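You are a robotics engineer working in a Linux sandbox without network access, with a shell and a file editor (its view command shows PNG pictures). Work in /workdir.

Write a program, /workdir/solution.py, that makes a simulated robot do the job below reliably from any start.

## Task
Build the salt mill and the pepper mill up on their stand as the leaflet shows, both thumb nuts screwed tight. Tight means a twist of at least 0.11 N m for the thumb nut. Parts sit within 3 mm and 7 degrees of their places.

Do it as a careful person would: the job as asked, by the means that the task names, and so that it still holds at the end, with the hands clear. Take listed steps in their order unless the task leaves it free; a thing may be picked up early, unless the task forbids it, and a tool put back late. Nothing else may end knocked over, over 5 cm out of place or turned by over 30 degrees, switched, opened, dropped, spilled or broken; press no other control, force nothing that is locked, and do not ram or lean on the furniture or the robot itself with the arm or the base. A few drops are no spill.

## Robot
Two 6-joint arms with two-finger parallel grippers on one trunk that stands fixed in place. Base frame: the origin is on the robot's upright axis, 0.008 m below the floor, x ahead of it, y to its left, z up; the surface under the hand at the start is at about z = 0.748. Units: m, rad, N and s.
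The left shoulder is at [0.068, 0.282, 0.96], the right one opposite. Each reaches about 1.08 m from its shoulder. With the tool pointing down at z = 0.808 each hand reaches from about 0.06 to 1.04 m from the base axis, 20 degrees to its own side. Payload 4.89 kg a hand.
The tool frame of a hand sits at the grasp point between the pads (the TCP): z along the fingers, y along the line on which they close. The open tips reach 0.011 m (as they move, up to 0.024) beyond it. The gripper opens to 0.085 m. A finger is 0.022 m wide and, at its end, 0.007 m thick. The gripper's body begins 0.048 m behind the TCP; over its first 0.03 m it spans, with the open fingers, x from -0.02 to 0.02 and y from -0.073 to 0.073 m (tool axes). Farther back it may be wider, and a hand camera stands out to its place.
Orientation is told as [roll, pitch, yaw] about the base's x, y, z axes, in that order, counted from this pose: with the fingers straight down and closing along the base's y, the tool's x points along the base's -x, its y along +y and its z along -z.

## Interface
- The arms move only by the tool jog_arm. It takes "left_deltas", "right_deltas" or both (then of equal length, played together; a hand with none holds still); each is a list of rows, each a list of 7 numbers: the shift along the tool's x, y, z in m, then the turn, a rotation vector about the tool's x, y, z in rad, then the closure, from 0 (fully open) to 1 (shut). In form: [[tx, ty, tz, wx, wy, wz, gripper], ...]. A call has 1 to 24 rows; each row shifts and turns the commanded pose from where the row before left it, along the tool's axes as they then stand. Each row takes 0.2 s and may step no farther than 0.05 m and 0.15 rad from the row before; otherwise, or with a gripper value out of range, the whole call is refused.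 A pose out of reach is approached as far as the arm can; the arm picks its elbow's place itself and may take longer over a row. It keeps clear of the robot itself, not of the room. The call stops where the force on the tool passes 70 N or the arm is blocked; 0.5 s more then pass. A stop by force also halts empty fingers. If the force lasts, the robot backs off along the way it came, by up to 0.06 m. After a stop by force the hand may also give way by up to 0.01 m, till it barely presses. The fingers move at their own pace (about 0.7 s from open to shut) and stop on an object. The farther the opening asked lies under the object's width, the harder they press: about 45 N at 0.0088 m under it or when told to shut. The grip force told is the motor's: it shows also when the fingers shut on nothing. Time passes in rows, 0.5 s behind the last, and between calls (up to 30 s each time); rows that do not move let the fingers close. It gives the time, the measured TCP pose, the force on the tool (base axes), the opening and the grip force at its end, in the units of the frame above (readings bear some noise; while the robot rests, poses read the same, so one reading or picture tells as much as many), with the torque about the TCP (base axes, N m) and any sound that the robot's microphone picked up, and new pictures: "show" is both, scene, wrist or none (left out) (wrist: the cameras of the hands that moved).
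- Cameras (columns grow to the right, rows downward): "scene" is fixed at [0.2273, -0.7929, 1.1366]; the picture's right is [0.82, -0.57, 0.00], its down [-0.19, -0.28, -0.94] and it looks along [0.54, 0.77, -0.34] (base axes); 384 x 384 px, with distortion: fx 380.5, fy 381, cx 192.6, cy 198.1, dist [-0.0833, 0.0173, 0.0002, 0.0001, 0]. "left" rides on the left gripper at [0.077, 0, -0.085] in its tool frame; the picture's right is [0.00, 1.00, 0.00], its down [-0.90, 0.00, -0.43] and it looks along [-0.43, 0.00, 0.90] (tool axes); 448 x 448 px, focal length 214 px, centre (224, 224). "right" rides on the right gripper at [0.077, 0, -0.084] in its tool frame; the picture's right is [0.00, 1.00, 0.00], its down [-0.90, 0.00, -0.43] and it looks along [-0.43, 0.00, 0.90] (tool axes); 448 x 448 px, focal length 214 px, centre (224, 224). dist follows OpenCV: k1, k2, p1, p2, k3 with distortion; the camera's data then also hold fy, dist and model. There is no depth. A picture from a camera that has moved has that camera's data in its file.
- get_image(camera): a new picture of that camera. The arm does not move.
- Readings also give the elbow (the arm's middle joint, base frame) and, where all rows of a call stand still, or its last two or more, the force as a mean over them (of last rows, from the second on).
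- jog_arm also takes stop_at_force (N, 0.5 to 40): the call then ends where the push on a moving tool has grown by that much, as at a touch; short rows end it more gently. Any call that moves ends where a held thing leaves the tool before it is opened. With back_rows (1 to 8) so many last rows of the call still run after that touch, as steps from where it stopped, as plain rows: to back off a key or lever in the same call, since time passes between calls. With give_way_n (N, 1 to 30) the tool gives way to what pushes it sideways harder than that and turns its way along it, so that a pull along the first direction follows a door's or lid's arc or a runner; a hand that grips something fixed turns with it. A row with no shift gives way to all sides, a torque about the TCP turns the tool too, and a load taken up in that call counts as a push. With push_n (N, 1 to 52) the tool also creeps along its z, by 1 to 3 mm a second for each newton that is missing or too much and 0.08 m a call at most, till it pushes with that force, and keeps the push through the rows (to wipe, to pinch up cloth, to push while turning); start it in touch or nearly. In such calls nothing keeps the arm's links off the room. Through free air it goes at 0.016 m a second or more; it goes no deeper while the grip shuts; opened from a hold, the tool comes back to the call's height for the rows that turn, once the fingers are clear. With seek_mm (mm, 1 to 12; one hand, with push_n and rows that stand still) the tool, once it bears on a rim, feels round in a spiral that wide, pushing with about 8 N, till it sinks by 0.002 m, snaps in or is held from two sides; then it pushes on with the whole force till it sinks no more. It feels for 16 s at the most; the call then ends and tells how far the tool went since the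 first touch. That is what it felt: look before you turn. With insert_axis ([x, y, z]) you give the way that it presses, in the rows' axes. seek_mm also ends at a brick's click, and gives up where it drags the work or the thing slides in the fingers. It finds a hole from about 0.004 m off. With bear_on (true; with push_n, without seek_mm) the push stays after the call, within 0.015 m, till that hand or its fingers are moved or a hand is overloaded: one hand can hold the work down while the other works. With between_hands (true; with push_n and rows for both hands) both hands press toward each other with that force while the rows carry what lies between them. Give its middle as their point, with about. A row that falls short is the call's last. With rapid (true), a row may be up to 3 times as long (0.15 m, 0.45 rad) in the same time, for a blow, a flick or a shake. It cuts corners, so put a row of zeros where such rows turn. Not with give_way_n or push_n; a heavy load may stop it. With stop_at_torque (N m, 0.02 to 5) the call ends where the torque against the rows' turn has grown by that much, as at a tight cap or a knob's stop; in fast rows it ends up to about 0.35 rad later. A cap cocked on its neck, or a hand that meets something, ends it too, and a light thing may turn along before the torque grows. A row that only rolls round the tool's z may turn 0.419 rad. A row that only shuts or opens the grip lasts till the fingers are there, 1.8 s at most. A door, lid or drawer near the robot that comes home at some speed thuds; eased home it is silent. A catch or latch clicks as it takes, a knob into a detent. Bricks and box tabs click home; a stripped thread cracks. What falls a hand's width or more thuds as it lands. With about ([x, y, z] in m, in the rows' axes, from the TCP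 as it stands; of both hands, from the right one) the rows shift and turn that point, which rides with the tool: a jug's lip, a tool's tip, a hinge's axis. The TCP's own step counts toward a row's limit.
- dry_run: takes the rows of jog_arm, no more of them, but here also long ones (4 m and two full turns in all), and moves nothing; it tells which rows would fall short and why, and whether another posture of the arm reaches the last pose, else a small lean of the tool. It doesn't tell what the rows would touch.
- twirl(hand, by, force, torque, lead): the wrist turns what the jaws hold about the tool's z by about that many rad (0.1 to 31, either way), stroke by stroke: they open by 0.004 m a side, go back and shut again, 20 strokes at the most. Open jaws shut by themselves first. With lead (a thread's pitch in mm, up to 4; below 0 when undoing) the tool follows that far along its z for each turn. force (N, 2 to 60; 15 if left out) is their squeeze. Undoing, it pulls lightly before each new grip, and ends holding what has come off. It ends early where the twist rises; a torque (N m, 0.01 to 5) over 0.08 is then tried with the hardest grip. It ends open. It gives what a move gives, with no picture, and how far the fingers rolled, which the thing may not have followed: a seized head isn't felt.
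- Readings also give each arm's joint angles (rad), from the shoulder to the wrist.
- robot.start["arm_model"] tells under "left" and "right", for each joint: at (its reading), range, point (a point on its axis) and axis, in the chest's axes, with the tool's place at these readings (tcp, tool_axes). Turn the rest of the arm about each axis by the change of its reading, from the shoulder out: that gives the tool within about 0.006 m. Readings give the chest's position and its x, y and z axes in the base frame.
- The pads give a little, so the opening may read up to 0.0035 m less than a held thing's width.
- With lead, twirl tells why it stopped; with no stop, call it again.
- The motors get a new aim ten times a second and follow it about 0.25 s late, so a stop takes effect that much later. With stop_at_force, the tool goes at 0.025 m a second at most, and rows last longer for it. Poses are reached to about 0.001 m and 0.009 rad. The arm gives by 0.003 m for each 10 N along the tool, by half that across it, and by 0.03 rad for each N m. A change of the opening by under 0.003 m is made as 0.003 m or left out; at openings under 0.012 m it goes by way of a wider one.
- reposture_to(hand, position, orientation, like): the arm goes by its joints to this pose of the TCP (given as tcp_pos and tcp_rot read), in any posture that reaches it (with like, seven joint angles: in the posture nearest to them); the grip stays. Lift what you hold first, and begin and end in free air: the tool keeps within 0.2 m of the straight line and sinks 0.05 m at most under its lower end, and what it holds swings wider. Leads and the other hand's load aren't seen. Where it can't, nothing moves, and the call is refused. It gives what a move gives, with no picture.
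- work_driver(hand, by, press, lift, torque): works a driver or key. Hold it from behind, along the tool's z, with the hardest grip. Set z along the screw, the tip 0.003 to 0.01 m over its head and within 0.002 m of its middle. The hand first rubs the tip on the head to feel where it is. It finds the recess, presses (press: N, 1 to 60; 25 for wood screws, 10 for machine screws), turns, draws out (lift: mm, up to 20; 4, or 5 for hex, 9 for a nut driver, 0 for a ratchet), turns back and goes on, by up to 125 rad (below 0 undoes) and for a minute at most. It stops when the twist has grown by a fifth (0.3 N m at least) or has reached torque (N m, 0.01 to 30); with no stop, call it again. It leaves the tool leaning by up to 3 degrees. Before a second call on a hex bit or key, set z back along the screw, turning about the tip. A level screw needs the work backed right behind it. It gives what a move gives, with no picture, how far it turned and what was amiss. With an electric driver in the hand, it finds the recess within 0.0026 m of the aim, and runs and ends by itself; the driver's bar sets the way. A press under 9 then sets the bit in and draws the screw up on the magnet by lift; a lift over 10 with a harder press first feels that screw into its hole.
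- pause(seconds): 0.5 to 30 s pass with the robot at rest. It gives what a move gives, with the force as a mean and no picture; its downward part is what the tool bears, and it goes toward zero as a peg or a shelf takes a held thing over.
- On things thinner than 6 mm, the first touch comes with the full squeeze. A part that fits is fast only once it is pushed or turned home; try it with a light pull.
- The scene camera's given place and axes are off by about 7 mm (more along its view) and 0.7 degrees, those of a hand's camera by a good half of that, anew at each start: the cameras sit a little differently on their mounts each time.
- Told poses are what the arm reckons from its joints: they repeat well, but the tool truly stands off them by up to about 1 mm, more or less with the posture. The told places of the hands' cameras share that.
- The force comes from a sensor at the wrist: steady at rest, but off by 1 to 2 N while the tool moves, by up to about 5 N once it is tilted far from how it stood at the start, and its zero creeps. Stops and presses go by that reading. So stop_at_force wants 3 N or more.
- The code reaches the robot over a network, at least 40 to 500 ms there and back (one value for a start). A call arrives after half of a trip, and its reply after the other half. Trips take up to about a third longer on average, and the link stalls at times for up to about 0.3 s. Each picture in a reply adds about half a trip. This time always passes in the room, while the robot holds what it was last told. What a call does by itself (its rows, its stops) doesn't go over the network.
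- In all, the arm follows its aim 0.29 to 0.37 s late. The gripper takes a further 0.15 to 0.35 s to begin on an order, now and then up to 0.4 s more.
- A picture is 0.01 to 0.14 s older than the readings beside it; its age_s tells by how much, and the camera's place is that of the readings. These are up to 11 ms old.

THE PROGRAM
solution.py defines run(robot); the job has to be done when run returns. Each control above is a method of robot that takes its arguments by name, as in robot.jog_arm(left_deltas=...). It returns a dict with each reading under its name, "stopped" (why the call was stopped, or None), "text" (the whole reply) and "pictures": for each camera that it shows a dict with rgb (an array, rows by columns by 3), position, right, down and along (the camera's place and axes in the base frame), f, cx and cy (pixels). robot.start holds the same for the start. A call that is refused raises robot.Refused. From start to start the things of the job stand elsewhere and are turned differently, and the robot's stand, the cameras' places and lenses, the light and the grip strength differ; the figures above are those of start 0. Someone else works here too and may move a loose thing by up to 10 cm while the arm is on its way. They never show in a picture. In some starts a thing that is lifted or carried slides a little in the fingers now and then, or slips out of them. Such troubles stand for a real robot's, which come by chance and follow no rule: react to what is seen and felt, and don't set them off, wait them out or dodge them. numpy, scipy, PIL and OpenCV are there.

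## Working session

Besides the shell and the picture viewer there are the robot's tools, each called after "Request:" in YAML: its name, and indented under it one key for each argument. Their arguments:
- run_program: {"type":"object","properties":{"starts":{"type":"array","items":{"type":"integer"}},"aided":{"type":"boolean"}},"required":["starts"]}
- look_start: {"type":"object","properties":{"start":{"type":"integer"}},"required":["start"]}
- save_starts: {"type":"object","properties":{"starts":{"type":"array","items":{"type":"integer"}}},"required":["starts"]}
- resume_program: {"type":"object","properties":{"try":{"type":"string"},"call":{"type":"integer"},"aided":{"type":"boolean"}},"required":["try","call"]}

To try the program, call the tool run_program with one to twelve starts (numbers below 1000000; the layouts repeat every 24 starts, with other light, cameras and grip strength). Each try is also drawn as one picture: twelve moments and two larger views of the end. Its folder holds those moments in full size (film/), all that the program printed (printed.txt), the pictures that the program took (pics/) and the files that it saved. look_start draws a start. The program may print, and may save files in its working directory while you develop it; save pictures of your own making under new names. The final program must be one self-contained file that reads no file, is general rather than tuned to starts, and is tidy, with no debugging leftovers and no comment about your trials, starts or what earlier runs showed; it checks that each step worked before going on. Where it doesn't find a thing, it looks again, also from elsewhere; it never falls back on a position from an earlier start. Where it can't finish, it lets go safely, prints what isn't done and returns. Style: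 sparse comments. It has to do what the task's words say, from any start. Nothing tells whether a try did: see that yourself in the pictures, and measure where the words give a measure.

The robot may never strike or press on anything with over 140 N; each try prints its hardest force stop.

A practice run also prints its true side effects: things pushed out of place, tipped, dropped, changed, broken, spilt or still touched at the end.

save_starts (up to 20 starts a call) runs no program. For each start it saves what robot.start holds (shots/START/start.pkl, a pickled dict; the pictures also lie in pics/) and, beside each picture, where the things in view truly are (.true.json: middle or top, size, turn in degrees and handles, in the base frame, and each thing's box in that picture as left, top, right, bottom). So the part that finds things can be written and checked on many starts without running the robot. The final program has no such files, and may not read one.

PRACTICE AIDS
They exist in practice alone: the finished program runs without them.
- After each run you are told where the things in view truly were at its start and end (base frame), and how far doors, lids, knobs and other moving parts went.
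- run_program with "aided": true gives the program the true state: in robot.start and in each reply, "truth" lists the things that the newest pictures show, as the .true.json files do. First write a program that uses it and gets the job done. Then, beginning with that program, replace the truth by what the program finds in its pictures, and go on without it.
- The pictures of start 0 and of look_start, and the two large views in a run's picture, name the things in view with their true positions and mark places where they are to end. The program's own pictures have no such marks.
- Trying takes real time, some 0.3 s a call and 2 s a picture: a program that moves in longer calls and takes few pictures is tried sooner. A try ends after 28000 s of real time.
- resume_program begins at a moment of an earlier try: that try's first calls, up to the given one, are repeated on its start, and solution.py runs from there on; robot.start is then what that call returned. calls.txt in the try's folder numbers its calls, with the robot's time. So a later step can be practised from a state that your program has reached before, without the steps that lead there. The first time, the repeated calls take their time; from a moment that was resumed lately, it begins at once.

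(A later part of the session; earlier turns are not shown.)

```bash
cd /workdir && cat src/h_job.py | head -520
```

```text
# ---------------------------------------------------------------- the job

TORQUE, LEAD, THREAD = .18, 1., 6.2 * MM
PRECEDENCE = dict(shaft=.5, ring=.3, spring=0, bush=.1, body=.45, guide=.25, head=.3, nut=.2)
PECKS = [(0, 0), (1, 0), (-1, 0), (0, 1), (0, -1), (2, 0), (-2, 0), (1, 1), (-1, -1), (1, -1), (-1, 1), (0, 2), (0, -2)]


class Job:
    def __init__(self, robot):
        self.robot, self.arms = robot, [Arm(robot, name) for name in HANDS]
        self.room, self.active, self.done = None, self.arms[0], []
        self.stand_checked, self.fallen = False, None

    # looking

    def use(self, arm):
        for other in self.arms:
            if other is not arm and norm(other.tcp - other.rest) > .02:
                other.travel(self.room, other.rest, aimed(0))
        self.active = arm
        return arm

    def look(self, point, distance, leans, earlier=()):
        """A picture of the point from a side that the earlier pictures don't have, or None."""
        tools = np.vstack([turn(UP * YAWS[:, None]) @ aimed(0, lean) for lean in leans])
        sight, options = unit([-.25, 0, 1]), []
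        line = point - (tools @ sight)[:, None] * np.linspace(.03, distance, 8)[:, None]
        target = [part for part in self.room.things() if norm(level(part.middle - point)) < .01]
        appeal = -2. * (self.room.distance(line, target, False).min(1) < .01)
        appeal -= np.repeat(abs(np.array(leans) - leans[0]), len(YAWS))
        for view in earlier:
            appeal -= 3 * np.maximum(.9 - norm(tools @ sight - unit(point - view.place)), 0) ** 2 / .9
        for arm in self.arms:
            arm.closure = 0
            for extra in (0, .025, .05, .09, .14, .2):
                tcps = point - tools @ (LENS + sight * (distance + extra))
                merit = appeal - 12 * extra - .12 * abs(arm.rolls(tcps, tools) - arm.roll) - 1.2 * (arm is not self.active)
                merit[~arm.reaches(tcps, tools) | (arm.gap(self.room, tcps, tools) < .02)] = -np.inf
                options.append((merit.max(), arm, tcps[merit.argmax()], tools[merit.argmax()]))
        for merit, arm, tcp, tool in sorted(options, key=lambda option: -option[0]):
            way = merit > -np.inf and arm.way(self.room, tcp, tool)
            if way:
                self.use(arm).go(tcp, tool, *way)
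                return arm.picture()
        return None

    def look_round(self, point, distance, count):
        views = []
        for _ in range(count):
            views += filter(None, [self.look(point, distance, (.5, .3, .7, 0), views)])
        return views

    def scan(self, tiles, views):
        """Adds pictures until each of the tiles shows in three of them."""
        def counts():
            return sum(v.shows(v.project(tiles)) & (norm(tiles - v.place) < .5) for v in views) + 0 * tiles[:, 0]

        tries = np.zeros(len(tiles))
        for _ in range(24):
            wanting = np.flatnonzero((counts() < 3) & (tries < 3))
            if not len(wanting):
                break
            first = tiles[wanting[norm(tiles[wanting] - self.active.tcp).argmin()]]
            group = wanting[norm(tiles[wanting] - first) < .2]
            point = tiles[group].mean(0)
            tries[group] += 1
            views += filter(None, [self.look(point, .3, (0, -.25, .25, .5), best_views(views, point, 3))])
        return views

    def first_look(self):
        views = []
        for arm in self.arms:
            arm.go(np.r_[arm.tcp[:2], max(arm.tcp[2], 1.04)], arm.tool)
        for arm in self.arms:
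            arm.go(arm.rest, aimed(0))
        for arm in self.arms:
            for x, y, lean in ((.55, .3, 0), (.68, .42, .05), (.7, .3, .35), (.7, .12, .4), (.69, .2, .1),
                               (.69, .03, .1), (.56, .08, .05)):
                arm.go(np.array([x, y * arm.side, 1.04]), aimed(0, lean))
                views.append(arm.picture())
            arm.go(arm.rest, aimed(0))
            align_to_fingers([view for view in views if view.mount is arm.mount])
        return views

    def survey(self):
        views = self.first_look()
        stand = spot_stand(views, TABLE_GUESS + STAND_TOP, 1.05)
        if stand is None:
            raise Trouble('the stand was not found')
        calibrate(views, stand, (12, 10, 8, 6, 4, 3))
        self.room = Room(views, stand)
        tiles = self.room.tiles(stand.top, .53, .04)
        self.scan(tiles[abs((tiles - stand.top) @ self.room.front) < .3], views)
        calibrate(views, stand, (4, 3, 2, 2))
        room = self.room = Room(views, stand)
        room.boards = spot_boards(views, room.table, stand)
        tiles = room.tiles(stand.top, WORK_WIDTH, .04)
        for kinds in (('shaft', 'ring', 'bush', 'body', 'guide', 'head'), ('nut', 'spring')):
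            found = [part for kind in kinds for part in room.candidates(kind, views, tiles, 5) if part.rating > POSSIBLE]
            for part in sorted(found, key=lambda part: -part.rating - PRECEDENCE[part.kind]):
                self.enrol(part)
        for part in sorted(room.loose, key=lambda part: -part.height):
            if part.rating < (SURE if part.height > .05 else LIKELY):
                part.rating = 0
                self.inspect(part)
        for part in room.loose:
            for board in room.boards:
                if part.kind == 'shaft' and part.upright and board.distance(part.foot) < .01:
                    part.square = heading(board.yaw)
                    room.pins += [Slab(part.foot + UP * .01 + part.square * aside * room.scale, 0, (.005, .005))
                                  for aside in (-.066, 0, .066)]

    def refind_stand(self):
        room, stand = self.room, self.room.stand
        views = self.scan(room.tiles(stand.top, .2, .04), [])
        stand.settle(views, (6, 4, 3, 2))
        if stand.agreement(views) < .35:
            stand = spot_stand(views, stand.top[2], stand.scale)
            if stand is None:
                raise Trouble('the stand was not found again')
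            stand.settle(views, (10, 8, 6, 4, 3, 2))
        room.stand, self.stand_checked = stand, True
        room.mills = {mill: [room.home(part.kind, mill) for part in room.mills[mill]] for mill in MILLS}

    def enrol(self, part):
        known = [thing for thing in self.room.things() if thing.kind == part.kind]
        fits = len(known) < 2 and not self.room.taken(part)
        self.room.loose += [part] * fits
        return fits

    def inspect(self, part):
        """Looks closely at a loose part; returns it as it is now, or None if it isn't there."""
        room, views, seen = self.room, [], part
        for count in range(1, 5):
            view = self.look(seen.middle, .15 + part.height / 2, (.4, .2, .6, 0, -.3), views)
            if view is None:
                break
            views.append(view)
            if count > 1:
                found = examine(part.kind, views, seen.middle, room)
                steady = found.axis @ seen.axis > .999 and norm(found.middle - seen.middle) < .0012
                enough = count >= 2 + part.misses + (part.kind == 'nut' or not found.upright)
                seen = found if found.rating > LIKELY else part
                if found.rating < POSSIBLE and count > 2 or found.rating > SURE and steady and enough:
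                    break
        room.loose.remove(part)
        if seen is part or not self.enrol(seen):
            return None
        if norm(seen.middle - part.middle) < .005:
            seen.square, seen.misses = part.square, part.misses
        return seen

    def seek(self, kind, spot):
        """Looks for a missing part in ever wider circles."""
        room, views = self.room, []
        for radius in (.16, .35, 1.2):
            tiles = room.tiles(spot, radius, .04)
            for part in room.candidates(kind, self.scan(tiles, views), tiles, 4):
                if part.rating > (.4 if radius < 1 else POSSIBLE) and self.enrol(part):
                    part = self.inspect(part)
                    if part:
                        return part
        room.mistaken = []
        for part in [part for part in room.loose if part.rating < SURE]:
            self.inspect(part)
        raise Trouble(f'a {kind} was not found')

    def find(self, kind, mill):
        """The part for this mill, freshly measured."""
        room, fresh = self.room, None
        for _ in range(6):
            parts = [part for part in room.loose if part.kind == kind]
            if sum(part.kind == kind for part in room.things()) < 2:
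                fresh = self.seek(kind, room.stand.top)
                continue
            if len(TINTS[kind]) > 1:
                part = max(parts, key=lambda part: part.tint[0] - part.tint[2])
            else:
                part = fresh or min(parts, key=lambda part: norm(part.middle - self.active.tcp) + part.misses)
            if part is fresh:
                return part
            fresh = self.inspect(part) or self.seek(kind, part.middle)
        raise Trouble(f'the {kind} could not be told from the other one')

    def on_mill(self, kind, mill):
        """A part of this kind that sits upright at any height on the mill, or None."""
        home = self.room.home(kind, mill)
        views = self.look_round(home.middle, .18 + home.height / 2, 3)
        heights = np.arange(0, min(entry_height(self.room, home, mill), .03) + MM, MM)
        part = max((home.moved(UP * height).rate(views) for height in heights), key=lambda part: part.rating)
        return part if part.settle(views, (3, 2)).rate(views).rating > (.55 if kind == 'ring' else .4) else None

    # handling

    def pick(self, part, grasp):
        room, arm = self.room, self.use(grasp.arm)
        top = max(thing.hull()[:, 2].max() for thing in room.things() if norm(level(thing.middle - part.middle)) < .01)
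        hover = grasp.tcp + UP * (top + .02 - (grasp.tcp[2] + finger_points(0, 0) @ grasp.tool[2]).min())
        arm.closure = 1 - grasp.spread / FULL_OPEN
        part.misses += 1
        arm.travel(room, hover, grasp.tool)
        arm.trim(hover, grasp.tool)
        if part.misses == 1 and part.moved(0).rate([arm.picture()]).rating < .5 * part.rating:
            raise Trouble(f'the {part.kind} is not where it was seen')
        if arm.lower(grasp.tcp[2], .02, 5) > .002:
            arm.shift(hover - arm.tcp)
            raise Obstructed(f'the fingers met something on their way to the {part.kind}')
        arm.trim(grasp.tcp, grasp.tool)
        arm.open_to(0)
        width = arm.width
        if abs(width - grasp.width) > .003:
            arm.open_to(grasp.spread)
            arm.shift(hover - arm.tcp)
            raise Trouble(f'the fingers closed to {width / MM:.0f} mm, which is not the width of the {part.kind}')
        held = part.moved(-arm.tcp @ arm.tool, arm.tool.T)
        arm.held = held.at(held.middle * [1, 0, 1], held.axis * [1, 0, 1])
        arm.held.misses, room.in_hand = 0, [part]
        room.loose.remove(part)
        arm.shift(UP * max(.025, top - part.hull()[:, 2].max() + part.height * (top > room.table + .13)), .012)

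    def let_go(self, arm, rise):
        arm.held, self.room.in_hand = None, []
        arm.open_to(arm.width + .012)
        arm.shift(UP * rise, .03)

    def put_down(self, arm):
        room = self.room
        pose, _ = table_setting(room, arm, arm.held, arm.width, free_spots(room, self.arms))
        if pose is None:
            raise Trouble(f'there is no place to set the {arm.held.kind} down')
        tcp, tool = pose
        arm.travel(room, tcp + UP * (room.uncharted() - room.table + .025), tool)
        arm.trim(np.r_[tcp[:2], arm.tcp[2]], tool)
        arm.feel_down([(tcp[2] + .012, .005), (tcp[2] - .004, GRAIN)])
        room.loose.append(arm.load())
        self.let_go(arm, .05)

    def restand(self, part):
        """Stands a part upright where both hands can get at it."""
        room, options = self.room, []
        spots = free_spots(room, self.arms, [part])
        ends = (1, -1) if part.kind in REVERSIBLE else (1,)
        room.loose.remove(part)
        for twin in (part.at(part.middle, part.axis * end) for end in ends):
            room.loose.append(twin)
            found = grasps(room, self.arms, twin, np.r_[LEANS, -LEANS[1:]])
            room.loose.remove(twin)
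            for grasp in found:
                if not options or grasp.merit > max(option[0] for option in options):
                    merit = table_setting(room, grasp.arm, grasp.held, grasp.width, spots)[1]
                    options.append((grasp.merit + merit, twin, grasp))
        room.loose.append(part)
        merit, twin, grasp = max(options + [(-np.inf, None, None)], key=lambda option: option[0])
        if merit == -np.inf:
            part.misses += 1
            raise Trouble(f'no hand can get at the {part.kind}')
        part.axis = twin.axis
        self.pick(part, grasp)
        self.put_down(grasp.arm)

    def yaws(self, held):
        """The turns of the hand at which the held part fits."""
        if held.square is None:
            return YAWS
        x, y, _ = swing(TOOL_DOWN @ held.axis, UP) @ TOOL_DOWN @ held.square
        return self.room.stand.yaw - np.arctan2(y, x) + np.arange(4) * np.pi / 2

    def direct_grasp(self, part, mill, under=()):
        floor, leans = HOLDS[part.kind][3:]
        straight_on = part.kind == 'nut' or part.kind == 'shaft' and part.square is None
        found = grasps(self.room, self.arms, part, (0,) if straight_on else leans, floor * MM * part.scale, straight_on, under)
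        found = [g for g in found if mill_setting(self.room, g.arm, g.held, g.width, mill, self.yaws(g.held))]
        return found[3 * (part.misses // 2) % len(found)] if found else None

    def check_hold(self, arm):
        """Looks whether the stand is in its place and how far the part has slid down in the fingers."""
        view, load = arm.picture(), arm.load()
        slides = np.arange(-2, 20, .5) * MM
        ratings = np.array([load.moved(-UP * slide).rate([view]).rating for slide in slides])
        slide = slides[ratings.argmax()] * (ratings.max() > ratings[slides < 2.2 * MM].max() + .2)
        arm.held = arm.held.moved(-slide * arm.tool[2])
        view.hidden = view.hand | view.cover([part.hull() for part in self.room.things() + [load]], 2)
        checked, self.stand_checked = self.stand_checked, False
        if not checked and self.room.stand.agreement([view]) < .25:
            raise Misplaced('the stand is not where it was')
        return slide

    def feel_square(self, arm, home, pose):
        """Finds the turn at which a shaft's socket goes over the peg, by trying turn after turn."""
        tcp, tool = pose
        sense, fitting = np.sign(arm.rolls(tcp, tool @ turn(UP * .1)) - arm.roll) * np.sign(arm.roll + 1e-9), []
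        for step in range(24):
            turned = turn(UP * sense * step * .09) @ tool
            arm.go(home.middle - turned @ arm.held.middle + UP * .0105, turned)
            arm.trim(home.middle - turned @ arm.held.middle + UP * .0105, turned, arm.held.foot)
            if not arm.feel_down([(tcp[2] + .0025, GRAIN)]):
                fitting.append(step)
            elif fitting and fitting[0] > 0:
                break
            else:
                fitting = []
            arm.shift(UP * (tcp[2] + .0105 - arm.tcp[2]))
        arm.shift(UP * (tcp[2] + .03 - arm.tcp[2]))
        if not fitting:
            raise Misplaced('the shaft found no peg')
        arm.held.square = heading(self.room.stand.yaw) @ turn(UP * sense * np.mean(fitting) * .09) @ tool

    def insert(self, arm, mill):
        room, kind = self.room, arm.held.kind
        home = room.home(kind, mill)
        entry = entry_height(room, home, mill)
        pose = mill_setting(room, arm, arm.held, arm.width, mill, self.yaws(arm.held))
        if pose is None:
            raise Trouble(f'the {mill} mill is out of reach')
        tcp, tool = pose
        arm.travel(room, tcp + UP * (entry + .022), tool)
        slide = self.check_hold(arm)
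        if slide and kind == 'nut':
            raise Trouble('the nut has slid in the fingers')
        tcp = tcp + UP * slide
        if kind == 'shaft' and arm.held.square is None:
            self.feel_square(arm, home, (tcp, tool))
            return self.insert(arm, mill)
        arm.trim(tcp + UP * (entry + .007), tool, arm.held.foot)
        goal = tcp[2] + THREAD * room.scale * (kind == 'nut')
        for peck in PECKS:
            aside = GRAIN * (peck[0] * np.cross(tool[:, 1], UP) + peck[1] * tool[:, 1])
            arm.trim(np.r_[(tcp + aside)[:2], arm.tcp[2]], tool, arm.held.foot)
            if not arm.feel_down([(tcp[2] + entry - .005, .002), (goal + .008, .02), (goal - .008, .002)]):
                break
            if arm.tcp[2] - goal < .003:
                return None
            arm.shift(UP * .003)
        arm.shift(UP * (tcp[2] + entry + .022 - arm.tcp[2]), .01)
        raise Misplaced(f'the {kind} did not go on')

    def tighten(self, arm):
        """Screws the nut down; one that jams before it has run down is undone and lifted off."""
        rolled, tight = 0, False
        for _ in range(7):
            arm.read(self.robot.twirl(hand=arm.name, by=20, force=15, torque=TORQUE, lead=LEAD))
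            rolled += abs(arm.reply['fingers rolled'])
            tight = 'torque' in (arm.stopped or '')
            if tight:
                break
        if tight and rolled / (2 * np.pi) * LEAD * MM > THREAD / 2:
            return
        for _ in range(int(tight) * 2):
            arm.read(self.robot.twirl(hand=arm.name, by=-rolled / 2 - 2, force=40, lead=-LEAD))
        arm.open_to(0)
        arm.shift(UP * .03, .002, stop_at_force=8)
        raise Trouble('the nut jammed' if tight else 'the nut did not come tight')

    def mount(self, part, grasp, mill):
        room, arm = self.room, grasp.arm
        self.pick(part, grasp)
        self.insert(arm, mill)
        if part.kind == 'nut':
            self.tighten(arm)
        home = room.home(part.kind, mill)
        top = max(thing.hull()[:, 2].max() for thing in room.mills[mill] + [home])
        room.mills[mill].append(home)
        self.let_go(arm, top + .018 - (arm.tcp[2] + finger_points(0, 0) @ arm.tool[2]).min())
        if home.moved(0).rate([arm.picture()]).rating < .2 and not self.on_mill(part.kind, mill):
            room.mills[mill].remove(home)
            raise Trouble(f'the {part.kind} is not on the mill')

    def fit(self, kind, mill):
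        """One go at a part; tells whether it is now in its place."""
        room = self.room
        if self.fallen is not None:
            return self.retrieve(kind, mill)
        part = self.find(kind, mill)
        if part.misses > 3:
            room.loose.remove(part)
            room.mistaken.append(part)
            raise Trouble(f'what looked like a {kind} cannot be picked up')
        grasp = self.direct_grasp(part, mill) if part.upright else None
        if grasp is None:
            self.restand(part)
        else:
            self.mount(part, grasp, mill)
        return grasp is not None

    def retrieve(self, kind, mill):
        """Looks for a part that fell; tells whether it is now in its place."""
        room, spot, self.fallen = self.room, self.fallen, None
        home = room.home(kind, mill)
        part = norm(level(spot - home.middle)) < .02 and self.on_mill(kind, mill)
        if not part:
            self.seek(kind, spot)
            return False
        if kind not in ('shaft', 'nut') and norm(part.middle - home.middle) < .003:
            room.mills[mill].append(home)
            return True
        room.loose.append(part)
        grasp = self.direct_grasp(part, mill, room.mills[mill])
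        try:
            if grasp is None:
                raise Trouble(f'no hand can get at the {kind} on the mill')
            self.mount(part, grasp, mill)
        finally:
            if part in room.loose:
                room.loose.remove(part)
                self.fallen = spot
        return True

    def recover(self, trouble):
        room, arm = self.room, self.active
        if arm.held and isinstance(trouble, Slipped):
            self.fallen = arm.load().middle
            self.let_go(arm, 0)
        if arm.held:
            self.put_down(arm)
        if isinstance(trouble, Misplaced):
            self.refind_stand()
        if isinstance(trouble, Obstructed):
            for part in [part for part in room.loose if norm(level(part.middle - arm.tcp)) < .18]:
                self.inspect(part) or self.seek(part.kind, part.middle)

    def persist(self, kind, mill):
        trouble = None
        for _ in range(14):
            try:
                self.recover(trouble)
                trouble = None
                if self.fit(kind, mill):
                    return
            except Trouble as error:
                trouble = error
                print(f'{mill} {kind}: {trouble}')
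        raise Trouble(f'the {kind} of the {mill} mill could not be fitted')

    def build(self):
        self.survey()
        for kind in ORDER:
            for mill in MILLS:
                self.persist(kind, mill)
                self.done.append((kind, mill))


def run(robot):
    job = Job(robot)
    try:
        job.build()
    except (Trouble, robot.Refused) as trouble:
        print('Stopped:', trouble)
    job.use(None)
    missing = [f'{mill} {kind}' for kind in ORDER for mill in MILLS if (kind, mill) not in job.done]
    print('Not done: ' + ', '.join(missing) if missing else 'Both mills are built and their nuts are tight.')
```

```bash
cd /workdir && cat src/a_geom.py src/b_view.py src/d_parts.py
```

```text
import copy

import cv2
import numpy as np
from scipy import ndimage
from scipy.spatial.transform import Rotation

MM = 1e-3
UP = np.array([0., 0., 1.])
YAWS = np.arange(24) * np.pi / 12
HANDS = ('left', 'right')
TOOL_DOWN = np.diag([-1., 1., -1.])


class Trouble(Exception):
    """A step that did not work out."""


class Slipped(Trouble):
    """The part is not in the fingers."""


class Obstructed(Trouble):
    """Something is where nothing was known to be."""


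class Misplaced(Trouble):
    """The stand is not where it was."""


# ---------------------------------------------------------------- geometry

def norm(v):
    return np.linalg.norm(v, axis=-1)


def unit(v):
    v = np.asarray(v, float)
    return v / np.maximum(norm(v), 1e-12)[..., None]


def dot(a, b):
    return (a * b).sum(-1)


def turn(vector):
    return Rotation.from_rotvec(vector).as_matrix()


def turn_vector(matrix):
    return Rotation.from_matrix(matrix).as_rotvec()


def swing(a, b):
    """The shortest rotation from direction a to direction b."""
    axis = np.cross(a, b)
    if norm(axis) < 1e-9:
        return np.eye(3) if a @ b > 0 else turn(across(a)[0] * np.pi)
    return turn(unit(axis) * np.arctan2(norm(axis), a @ b))


def across(axis):
    u = unit(np.cross(UP if abs(axis[2]) < .995 else [0., 1., 0.], axis))
    return u, np.cross(axis, u)


def heading(angle):
    return np.stack([np.cos(angle), np.sin(angle), np.zeros_like(angle)], -1)


def wrap(angle, period=2 * np.pi):
    return (angle + period / 2) % period - period / 2


def level(v):
    return v * [1., 1., 0.]


def aimed(yaw, lean=0.):
    """Tool axes with the fingers leaning towards the heading yaw."""
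    return turn(UP * yaw) @ turn([0., -lean, 0.]) @ TOOL_DOWN


# ---------------------------------------------------------------- gripper

FULL_OPEN = .0853
LENS = np.array([.077, 0., -.085])


def tip_reach(width):
    """How far the finger tips stand beyond the TCP at this opening."""
    return np.sqrt(.0571 ** 2 - (width / 2 - .0049) ** 2) - .0325


def gripper_blocks(width):
    """Corner points of the convex blocks that make up the gripper, in tool axes."""
    h, tip = width / 2 / MM, tip_reach(width) / MM
    bend = .59 - np.arcsin((h - 4.9) / 57.1)
    knee = (30.6 + 33 * np.cos(bend), -83 + 33 * np.sin(bend))
    inner, outer = (h + 8, tip - 44), (h + 25, tip - 50)

    def bar(*ends):
        return [(y + 6.5 * np.cos(a), z + 6.5 * np.sin(a))
                for y, z in ends for a in np.arange(8) * np.pi / 4]

    shapes = [(11, [(y, z) for y in (h, h + 7) for z in (tip - 2, tip - 38)]),
              (8, [(y, z) for y in (h + 7, h + 14) for z in (tip - 7, tip - 45)]),
              (19, bar((12.7, -77), inner)), (9, bar(inner, outer)), (14, bar(outer, knee)),
              (15, [(0, -49), (18, -49), (32, -62), (42, -84), (0, -84)])]
    return [np.array([(x, side * y, z) for x in (-half, half) for y, z in shape]) * MM
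            for half, shape in shapes for side in (-1, 1)]


# ---------------------------------------------------------------- pictures

def sample(image, uv):
    flat = np.asarray(uv, np.float32).reshape(-1, uv.shape[-2], 2)
    out = cv2.remap(image, flat, None, cv2.INTER_LINEAR, borderMode=cv2.BORDER_REPLICATE)
    return out.reshape(uv.shape[:-1] + image.shape[2:])


def blur(image, sigma):
    return cv2.GaussianBlur(image, (0, 0), sigma)


def stress_hue(change, colour):
    """Weighs a change of hue more than one of shade."""
    along = colour / (norm(colour)[..., None] + 1e-3)
    return 2.5 * change - 1.5 * dot(change, along)[..., None] * along


def slopes(image):
    """Colour gradients along columns and rows, in units of a barely clear edge."""
    floor = 3.5 + .035 * norm(image)[..., None]
    return [stress_hue(d, image) / floor for d in np.gradient(image, axis=(1, 0))]


def grain_of(dx, dy):
    """Edge direction per pixel as a doubled angle; its length nears 1 on clear edges."""
    xx, yy = dot(dx, dx), dot(dy, dy)
    return np.stack([xx - yy, 2 * dot(dx, dy)], -1) / (xx + yy + 1)[..., None]


def tint_of(colour):
    """Log brightness, warmth (red over blue) and redness (red over green)."""
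    c = np.log(colour + 6)
    return np.stack([c.mean(-1), c[..., 0] - c[..., 2], c[..., 0] - c[..., 1]], -1)


class Mount:
    """How a hand camera truly sits against its told place, in its own axes."""

    def __init__(self):
        self.shift, self.twist, self.grey = np.zeros(3), np.zeros(3), np.zeros(3)


class View:
    """A hand camera's picture with the pose of the hand that took it."""

    def __init__(self, picture, mount, tcp, tool, width):
        self.rgb, self.mount = np.asarray(picture['rgb']), mount
        self.tcp, self.tool, self.width = tcp, tool, width
        self.f, self.middle = picture['f'], np.array([picture['cx'], picture['cy']]) - .5
        self.told_place = np.array(picture['position'], float)
        self.told_axes = turn(turn_vector(np.array([picture[k] for k in ('right', 'down', 'along')]).T))
        self.image = blur(self.rgb.astype(np.float32), .6)
        self.update()

    def update(self):
        self.place = self.told_place + self.told_axes @ self.mount.shift
        self.axes = self.told_axes @ turn(self.mount.twist)
        self.hand = self.cover([self.tcp + b @ self.tool.T for b in gripper_blocks(self.width)], 2)
        self.hidden, self.grains = self.hand, {}

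    def project(self, points):
        local = (points - self.place) @ self.axes
        return self.middle + self.f * local[..., :2] / np.maximum(local[..., 2:], .005)

    def ray(self, uv):
        flat = (np.asarray(uv, float) - self.middle) / self.f
        return unit(np.concatenate([flat, np.ones_like(flat[..., :1])], -1) @ self.axes.T)

    def cover(self, blocks, margin=0):
        mask = np.zeros(self.rgb.shape[:2], np.uint8)
        for block in blocks:
            hull = cv2.convexHull(np.round(self.project(block) * 4).astype(np.int32))
            cv2.fillConvexPoly(mask, hull, 1, shift=2)
        return cv2.dilate(mask, np.ones((2 * margin + 1,) * 2, np.uint8)) > 0

    def shows(self, uv):
        size = np.array(self.rgb.shape[1::-1])
        at = np.clip(np.round(uv), 0, size - 1).astype(int)
        return ((at > 1) & (at < size - 2)).all(-1) & ~self.hidden[at[..., 1], at[..., 0]]

    def tint(self, uv):
        return tint_of(sample(self.image, uv))

    def grain(self, sigma=0):
        if sigma not in self.grains:
            if sigma:
                self.grains[sigma] = blur(self.grain(), sigma) * np.float32(np.hypot(1, sigma / 1.5))
            else:
                self.grains[0] = grain_of(*slopes(blur(self.image, .5))) * ~self.hidden[..., None]
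        return self.grains[sigma]

    def trace(self, points, tangents):
        uv = self.project(points)
        along = unit(self.project(points + tangents * 1e-4) - uv)
        return uv, np.stack([along[..., 1], -along[..., 0]], -1)

    def agreement(self, points, tangents, sigma=0):
        """How well the picture's edges run along these, and which of them are in sight."""
        uv, normal = self.trace(points, tangents)
        return dot(sample(self.grain(sigma), uv), doubled(normal)), self.shows(uv)

    def match(self, points, tangents, reach, spread=1.):
        """Nearest clear edges: pixels per metre of each point, offset in pixels, trust."""
        uv, normal = self.trace(points, tangents)
        steps = np.arange(-reach - 1.5, reach + 1.51, .5)
        line = uv[:, None] + steps[:, None] * normal[:, None]
        aside = spread * normal[:, None, ::-1] * [1, -1]
        strip = sum(sample(self.image, line + k * aside) for k in (-1.5, -.5, .5, 1.5)) / 4
        edge = norm(stress_hue(strip[:, 2:] - strip[:, :-2], strip[:, 1:-1]))
        edge /= 3.5 + .035 * norm(strip.mean(1))[:, None]
        before, here, after = edge[:, :-2], edge[:, 1:-1], edge[:, 2:]
        merit = here * (here >= before) * (here > after) / (here + 3)
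        best = np.argmax(merit * np.exp(-(steps[2:-2] / reach) ** 2), 1)
        at = np.arange(len(uv)), best
        a, b, c = before[at], here[at], after[at]
        offset = steps[2:-2][best] + np.clip(.25 * (c - a) / np.maximum(2 * b - a - c, 1e-6), -.5, .5)
        trust = (merit[at] > 0) * b * b / (b * b + 1) * self.shows(uv + offset[:, None] * normal)
        depth = np.maximum((points - self.place) @ self.axes[:, 2], .005)
        slope = np.c_[self.f * normal, -dot(normal, uv - self.middle)] @ self.axes.T
        return slope / depth[:, None], offset, trust * self.shows(uv)


def doubled(normal):
    x, y = normal[..., 0], normal[..., 1]
    return np.stack([x * x - y * y, 2 * x * y], -1)


def robust_step(rows, offsets, trust, stiffness, strain, tolerance):
    """Least squares that shrugs off outliers; each unknown is also drawn back by its strain."""
    step, prior = np.zeros(rows.shape[1]), np.square(stiffness)
    for widen in (4, 2, 1, 1):
        weight = trust / (1 + ((offsets - rows @ step) / (widen * tolerance)) ** 2) ** 2
        weighted = rows.T * weight
        step = np.linalg.solve(weighted @ rows + np.diag(prior), weighted @ offsets - prior * strain)
    return step


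def dashes(lines, spacing):
    """Points and tangents along straight lines."""
    points, tangents = [], []
    for a, b in np.array(lines, float):
        n = max(1, round(norm(b - a) / spacing))
        points += [a + (b - a) * (i + .5) / n for i in range(n)]
        tangents += [unit(b - a)] * n
    return np.array(points), np.array(tangents)


def frame_lines(x, y, half_x, half_y, z, cut):
    """A level rectangle's sides, anticlockwise, less their ends."""
    a, b = half_x - cut, half_y - cut
    sides = [(-a, -half_y, a, -half_y), (half_x, -b, half_x, b),
             (a, half_y, -a, half_y), (-half_x, b, -half_x, -b)]
    return [[(x + s[0], y + s[1], z), (x + s[2], y + s[3], z)] for s in sides]


# ---------------------------------------------------------------- parts

class Shape:
    """A turned part. Its profile gives radius and height in mm, up the outside and down the bore."""

    def __init__(self, profile, tilts, bulk=200):
        corners = np.array(profile, float) * MM
        self.radius, self.height = corners.max(0)
        self.corners, self.spacing = corners, np.sqrt(self.radius * .3 * MM)
        sides = np.roll(corners, -1, 0) - corners
        self.normals = unit(sides[:, ::-1] * [1, -1])
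        self.solid = np.zeros((600, 120), np.uint8)
        cv2.fillPoly(self.solid, [np.round(corners * 4e3 + [0, 1]).astype(np.int32)], 1)
        rims = [(i, a) for i, (r, _) in enumerate(corners)
                for a in np.linspace(0, 2 * np.pi, round(np.sqrt(r * self.radius) * 7 / self.spacing), False)]
        self.rim_of, self.rim_way = np.array([i for i, _ in rims]), heading(np.array([a for _, a in rims]))
        self.sharp = dot(self.normals, np.roll(self.normals, 1, 0))[self.rim_of] < .825
        counts = np.maximum(np.round(norm(sides) / self.spacing), 1).astype(int)
        self.side_of = np.repeat(np.arange(len(sides)), counts)
        self.dots, self.runs = dashes(list(zip(corners, corners + sides)), self.spacing)
        self.bulk = bulk * MM
        span = np.hypot(self.radius, self.height / 2)
        self.poses = np.array([heading(a) * np.sin(t) + UP * np.cos(t) for t in np.radians(tilts) for a in
                               np.linspace(0, 2 * np.pi, max(1, round(np.sin(t) * (6 + 600 * span))), False)])
        self.sketches = None

    def rest_height(self, axis):
        """How high the middle lies over the ground."""
        up = axis[..., 2:]
        return (self.corners[:, 0] * np.sqrt(abs(1 - up ** 2)) - (self.corners[:, 1] - self.height / 2) * up).max(-1)

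    def sketch(self, way, poses):
        """A few outline points and tangents about the middle, for each axis, as seen from this way."""
        if self.sketches is None:
            middle, self.sketches = UP * self.height / 2, []
            for angle in np.linspace(.01, np.pi - .01, 46):
                points, tangents, _ = self.outline(middle + .3 * np.array([np.sin(angle), 0, np.cos(angle)]))
                few = spread_out((points - middle) @ turn([0, angle, 0])[:, :2], 32)
                self.sketches.append([points[few] - middle, tangents[few]])
            self.sketches = np.array(self.sketches)
        aside = unit(np.cross(poses, way))
        axes = np.stack([np.cross(aside, poses), aside, poses], 1)
        index = np.round(np.arccos(np.clip(poses @ way, -1, 1)) / np.pi * 45).astype(int)
        return self.sketches[index].swapaxes(0, 1) @ axes

    def in_sight(self, points, eye):
        steps = np.geomspace(2.5 * MM, np.hypot(self.height, 2 * self.radius), 24)[:, None, None]
        path = points + steps * unit(eye - points)
        r, z = np.round(norm(path[..., :2]) * 4e3).astype(int), np.round(path[..., 2] * 4e3).astype(int)
        return ~self.solid[np.clip(z + 1, 0, 599), np.minimum(r, 119)].any(0)

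    def outline(self, eye):
        """Points, tangents and surface normals of the outlines and sharp rims seen from the eye."""
        rim = spun(self.corners[self.rim_of], self.rim_way)
        flanks = [spun(self.normals[self.rim_of - k], self.rim_way) for k in (0, 1)]
        a, b = (dot(flank, eye - rim) > 0 for flank in flanks)
        found = [np.array([rim, np.cross(UP, self.rim_way), unit(sum(flanks))])[:, (a != b) | (a & self.sharp)]]
        normals = self.normals[self.side_of]
        graze = dot(normals, self.dots - [0, eye[2]]) / (normals[:, 0] * norm(eye[:2]) + 1e-12)
        for side in (-1, 1):
            way = heading(np.arctan2(eye[1], eye[0]) + side * np.arccos(np.clip(graze, -1, 1)))
            found.append(np.array([spun(v, way) for v in (self.dots, self.runs, normals)])[:, abs(graze) < 1])
        found = np.hstack(found)
        return found[:, self.in_sight(found[0] + .5 * MM * found[2], eye)]

    def skin(self, eye):
        """Points that show the part's colour to the eye."""
        way = heading(np.arctan2(eye[1], eye[0]) + np.arange(10) * np.pi / 5)[:, None]
        normals = self.normals[self.side_of]
        points, normals = (spun(v[(self.dots[:, 1] < self.bulk) & (normals[:, 0] > -.1)], way) for v in (self.dots, normals))
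        facing = dot(normals, unit(eye - points))
        keep = facing >= min(.4, facing.max())
        seen = self.in_sight(points[keep], eye)
        return points[keep][seen | ~seen.any()]


def spread_out(points, count):
    chosen, gap = [], norm(points - points.mean(0)) + 1
    for _ in range(count):
        chosen.append(gap.argmax())
        gap = np.minimum(gap, norm(points - points[chosen[-1]]))
    return chosen


def spun(profile, way):
    return profile[..., :1] * way + profile[..., 1:] * UP


SHAPES = {
    'shaft': Shape([(4.5, 0), (12.2, 0), (12.2, 8), (6.7, 18.6), (2.8, 18.6), (2.8, 133), (0, 133), (0, 8), (4.5, 8)],
                   (0, 94), 18),
    'ring': Shape([(13.5, 0), (23.2, 0), (23.2, 3.6), (17.9, 3.6), (17.9, 19), (10, 19)], (0, 25, 108, 180)),
    'spring': Shape([(3.8, 0), (5.4, 0), (5.4, 21), (3.8, 21)], (0, 90)),
    'bush': Shape([(3.3, 0), (8.3, 0), (8.3, 10.5), (3.3, 10.5)], (0, 90)),
    'body': Shape([(18.5, 0), (23.3, 0), (23.3, 20), (21.5, 34), (19.6, 50), (20.4, 64), (23.1, 84), (14, 84),
                   (14, 17), (18.5, 17)], (0, 90, 180)),
    'guide': Shape([(3.3, 0), (13, 0), (13, 5.5), (17.8, 5.5), (17.8, 14), (3.3, 14)], (0, 20, 42, 90, 180)),
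    'head': Shape([(18.5, 0), (22.5, 0), (23.7, 7), (23.7, 18), (22.2, 24), (19, 29), (13, 33), (3.3, 33),
                   (3.3, 9), (18.5, 9)], (0, 20, 180)),
    'nut': Shape([(3.8, 0), (8.7, 0), (10.8, 3), (10.8, 13.2), (7.5, 17.5), (0, 17.5), (0, 14), (3, 14)],
                 (0, 90, 130, 180)),
}


# Tints against the stand's slate; where there are two, the salt mill's comes first.
TINTS = {'shaft': [(.65, .15, .07), (-.2, .22, .1)], 'ring': [(1.15, .1, .04), (-.1, .05, .04)],
         'spring': [(.42, .15, .08)], 'bush': [(.1, 1.05, .85)], 'body': [(.6, .52, .19), (-.25, .72, .33)],
         'guide': [(-.25, .02, .02)], 'head': [(1, .45, .15), (-.28, .47, .28)], 'nut': [(.55, .14, .07)]}
USUAL_FIT = dict(shaft=.55, ring=.78, spring=.48, bush=.75, body=.72, guide=.8, head=.76, nut=.6)


class Part:
    """A part's pose: its middle, its axis from bottom to top and, if known, a side of a shaft's square socket."""

    def __init__(self, kind, middle, axis, scale):
        self.kind, self.shape, self.scale = kind, SHAPES[kind], scale
        self.middle, self.axis = np.array(middle, float), unit(axis)
        self.radius, self.height = self.shape.radius * scale, self.shape.height * scale
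        self.square, self.tint, self.rating, self.misses = None, np.zeros(3), 0., 0

    @property
    def foot(self):
        return self.middle - self.axis * self.height / 2

    @property
    def axes(self):
        return np.array([*across(self.axis), self.axis])

    @property
    def upright(self):
        return self.axis[2] > .9999

    def at(self, middle, axis):
        part = copy.copy(self)
        part.middle, part.axis = np.array(middle), unit(axis)
        return part

    def moved(self, shift, rotation=np.eye(3)):
        part = self.at(shift + rotation @ self.middle, rotation @ self.axis)
        part.square = None if self.square is None else rotation @ self.square
        return part

    def distance(self, points):
        along = (points - self.middle) @ self.axis
        radial = np.sqrt(abs(dot(points - self.middle, points - self.middle) - along ** 2)) - self.radius
        along = abs(along) - self.height / 2
        return np.hypot(np.maximum(radial, 0), np.maximum(along, 0)) + np.minimum(np.maximum(radial, along), 0)

    def hull(self):
        corners = self.shape.corners[cv2.convexHull(np.float32(self.shape.corners), returnPoints=False)[:, 0]]
        points = spun(corners, heading(np.arange(12) * np.pi / 6)[:, None]).reshape(-1, 3)
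        return self.foot + points @ self.axes * self.scale

    def outline(self, eye):
        axes = self.axes
        points, tangents, _ = self.shape.outline(axes @ (eye - self.foot) / self.scale) @ axes
        return self.foot + points * self.scale, tangents

    def skin(self, eye):
        axes = self.axes
        return self.foot + self.shape.skin(axes @ (eye - self.foot) / self.scale) @ axes * self.scale

    def settle(self, views, reaches, resting=True):
        """Draws the outline onto the pictures' edges; a resting part only slides and turns."""
        for reach in reaches:
            found, (level_way, rising_way) = [], across(self.axis)
            for view in views:
                points, tangents = self.outline(view.place)
                slope, offset, trust = view.match(points, tangents, reach, .6)
                twist = np.cross(points - self.middle, slope)
                found.append(np.c_[slope, twist @ level_way, twist @ rising_way, offset, trust])
            found = np.vstack(found)
            stiffness = np.array([200, 200, 200, 3, 3.])
            if resting:
                stiffness[2:4 + (abs(self.axis[2]) > .999)] = 1e6
            step = robust_step(found[:, :5], found[:, 5], found[:, 6], stiffness, 0, reach / 2.5)
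            self.middle += step[:3]
            self.axis = turn(step[3] * level_way + step[4] * rising_way) @ self.axis
        return self

    def rate(self, views):
        """Notes how well the pictures' edges follow the outline, and the part's colour against grey."""
        outlines = [self.outline(view.place) for view in views]
        fit, seen = np.hstack([view.agreement(*outline) for view, outline in zip(views, outlines)])
        bulk = (np.vstack([points for points, _ in outlines]) - self.foot) @ self.axis < self.shape.bulk * self.scale
        self.fit = min((fit * seen)[some].sum() / max(seen[some].sum(), .5 * some.sum(), 1) + bonus
                       for some, bonus in ((bulk | True, 0), (bulk, .1)))
        tints = []
        for view in views:
            uv = view.project(self.skin(view.place))
            if view.shows(uv).any():
                tints.append(np.median(view.tint(uv)[view.shows(uv)], 0) - view.mount.grey)
        self.tint = np.median(tints, 0) if tints else np.zeros(3)
        usual = np.array(TINTS[self.kind])
        oddness = norm((self.tint - usual) / ([.3, .05, .03] + usual * [0, .3, .2])).min()
        self.rating = self.fit / USUAL_FIT[self.kind] - .12 * max(oddness - 2, 0) - .05 * (self.axis[2] < .9999)
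        if self.kind == 'nut':
            self.rating += self.sheen([view for view in views if norm(view.place - self.middle) < .23])
        if self.kind == 'spring':
            self.rating += np.mean([self.glitter(view) for view in views])
        return self

    def glitter(self, view):
        """A spring's coils blur its outline, but make it stand out as a patch full of edges."""
        way = unit(view.place - self.middle)
        ways, rim = heading(YAWS)[:, :2] @ across(way), self.radius + 5 * norm(view.place - self.middle) / view.f
        halo = self.middle + ways * rim + np.sign(ways @ self.axis)[:, None] * self.axis * self.height * .4
        inside, outside = (norm(sample(view.grain(), view.project(p))).mean() for p in (self.skin(view.place), halo))
        return .6 * (inside - outside - .3)

    def sheen(self, views):
        """A nut mirrors the table, but its cap looks plain and its knurl, if lit, streaked along the axis."""
        ways, marks, streaks = heading(YAWS) @ self.axes, [], []
        cap = self.foot + self.axis * self.height + ways * self.radius * np.array([.15, .3, .4])[:, None, None]
        knurl = self.middle + ways * self.radius + self.axis * self.height * np.array([-.2, -.05, .1])[:, None, None]
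        for view in views:
            eye = unit(view.place - self.middle)
            lit = (ways @ eye > .5) & (2 * (ways @ eye) * ways[:, 2] > eye[2] + .2)
            if eye @ self.axis > .45:
                marks.append(norm(sample(view.grain(), view.project(cap))).mean() - .15)
            if lit.any():
                streaks.append(view.agreement(knurl[:, lit], self.axis)[0].mean() - .3)
        return .7 * (np.mean(streaks or [0]) - max(np.mean(marks or [0]), 0)) + .12 * bool(streaks)


def best_views(views, point, count):
    return sorted((v for v in views if v.shows(v.project(point))), key=lambda v: norm(v.place - point))[:count]


def likeness(kind, views, poses, middles, offsets, scale, step):
    """Edge agreement for each pose (an axis and a middle) when shifted by each of the offsets."""
    total = 0
    for view in views:
        way = view.place - middles.mean(0)
        points, tangents = SHAPES[kind].sketch(unit(way), poses)
        points = middles[:, None] + points * scale
        wanted = np.float32(doubled(view.trace(points, tangents)[1])).reshape(len(poses), -1, 1)
        x, y, z = (np.float32((points - view.place) @ a)[:, None] + np.float32(offsets @ a)[:, None]
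                   for a in view.axes.T)
        u, v = ((float(view.f) * w / z + float(m)).reshape(len(poses), -1) for w, m in zip((x, y), view.middle))
        seen = cv2.remap(view.grain(min(round(.5 * step * view.f / norm(way)), 3)), u, v, cv2.INTER_NEAREST)
        total = total + (seen.reshape(len(poses), len(offsets), -1) @ wanted)[..., 0] / points.shape[1]
    return total / len(views)


def lattice(span, step, dimensions):
    ticks = np.arange(step / 2 - span, span, step)
    return np.array(np.meshgrid(*[ticks] * dimensions)).reshape(dimensions, -1).T


def resting_guesses(kind, views, spot, room, span, step):
    """For each pose in which a part can rest, its best score and middle near the spot."""
    shape, grounds = SHAPES[kind], room.ground(spot[:2] + lattice(span, step, 2))
    offsets = grounds - grounds.mean(0)
    middles = grounds.mean(0) + UP * shape.rest_height(shape.poses)[:, None] * room.scale
    scores = likeness(kind, views, shape.poses, middles, offsets, room.scale, step)
    return scores.max(1), middles + offsets[scores.argmax(1)]


def leaning_guess(part, views):
    """The best pose near this one for a part that leans on something."""
    step = min(1.5 * MM, part.radius / 5)
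    pitch = 2.4 * step / np.hypot(part.radius, part.height / 2)
    turns = lattice(6 * pitch, pitch, 2)
    poses = turn(turns[norm(turns) < 6 * pitch] @ across(part.axis)) @ part.axis
    offsets = lattice(3.5 * step, step, 3) * [1, 1, 2]
    scores = likeness(part.kind, views, poses, part.middle[None], offsets, part.scale, step)
    i, k = np.unravel_index(scores.argmax(), scores.shape)
    return Part(part.kind, part.middle + offsets[k], poses[i], part.scale)


def examine(kind, views, spot, room, span=.02):
    """The pose of a part of this kind near the spot that best explains the pictures."""
    poses = SHAPES[kind].poses
    scores, middles = resting_guesses(kind, views, spot, room, span, min(.003, SHAPES[kind].radius / 4))
    found, tilts = [], np.round(poses[:, 2], 3)
    for tilt in np.unique(tilts):
        order = [i for i in np.argsort(-scores) if tilts[i] == tilt]
        opposite = [i for i in order if level(poses[i]) @ poses[order[0]] < -.01]
        found += [Part(kind, middles[i], poses[i], room.scale).settle(views, (4, 3, 2)).rate(views)
                  for i in (order if kind == 'nut' and span > .015 else order[:1] + opposite[:1])
                  if scores[i] > .6 * scores.max() or i == 0]
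    for part in found:
        part.rating -= .3 * (.5 < part.axis[2] < .9999 and not room.props(part)) + room.doubt(part)
    best = max(found, key=lambda part: part.rating)
    if kind == 'shaft' and best.upright or not room.props(best):
        return best
    leaning = leaning_guess(best, views).settle(views, (3, 2, 2), False).rate(views)
    leaning.rating -= room.doubt(leaning) + (.03 if kind in ('guide', 'head') else .12)
    return leaning if leaning.rating > best.rating and leaning.axis[2] < .995 else best
```

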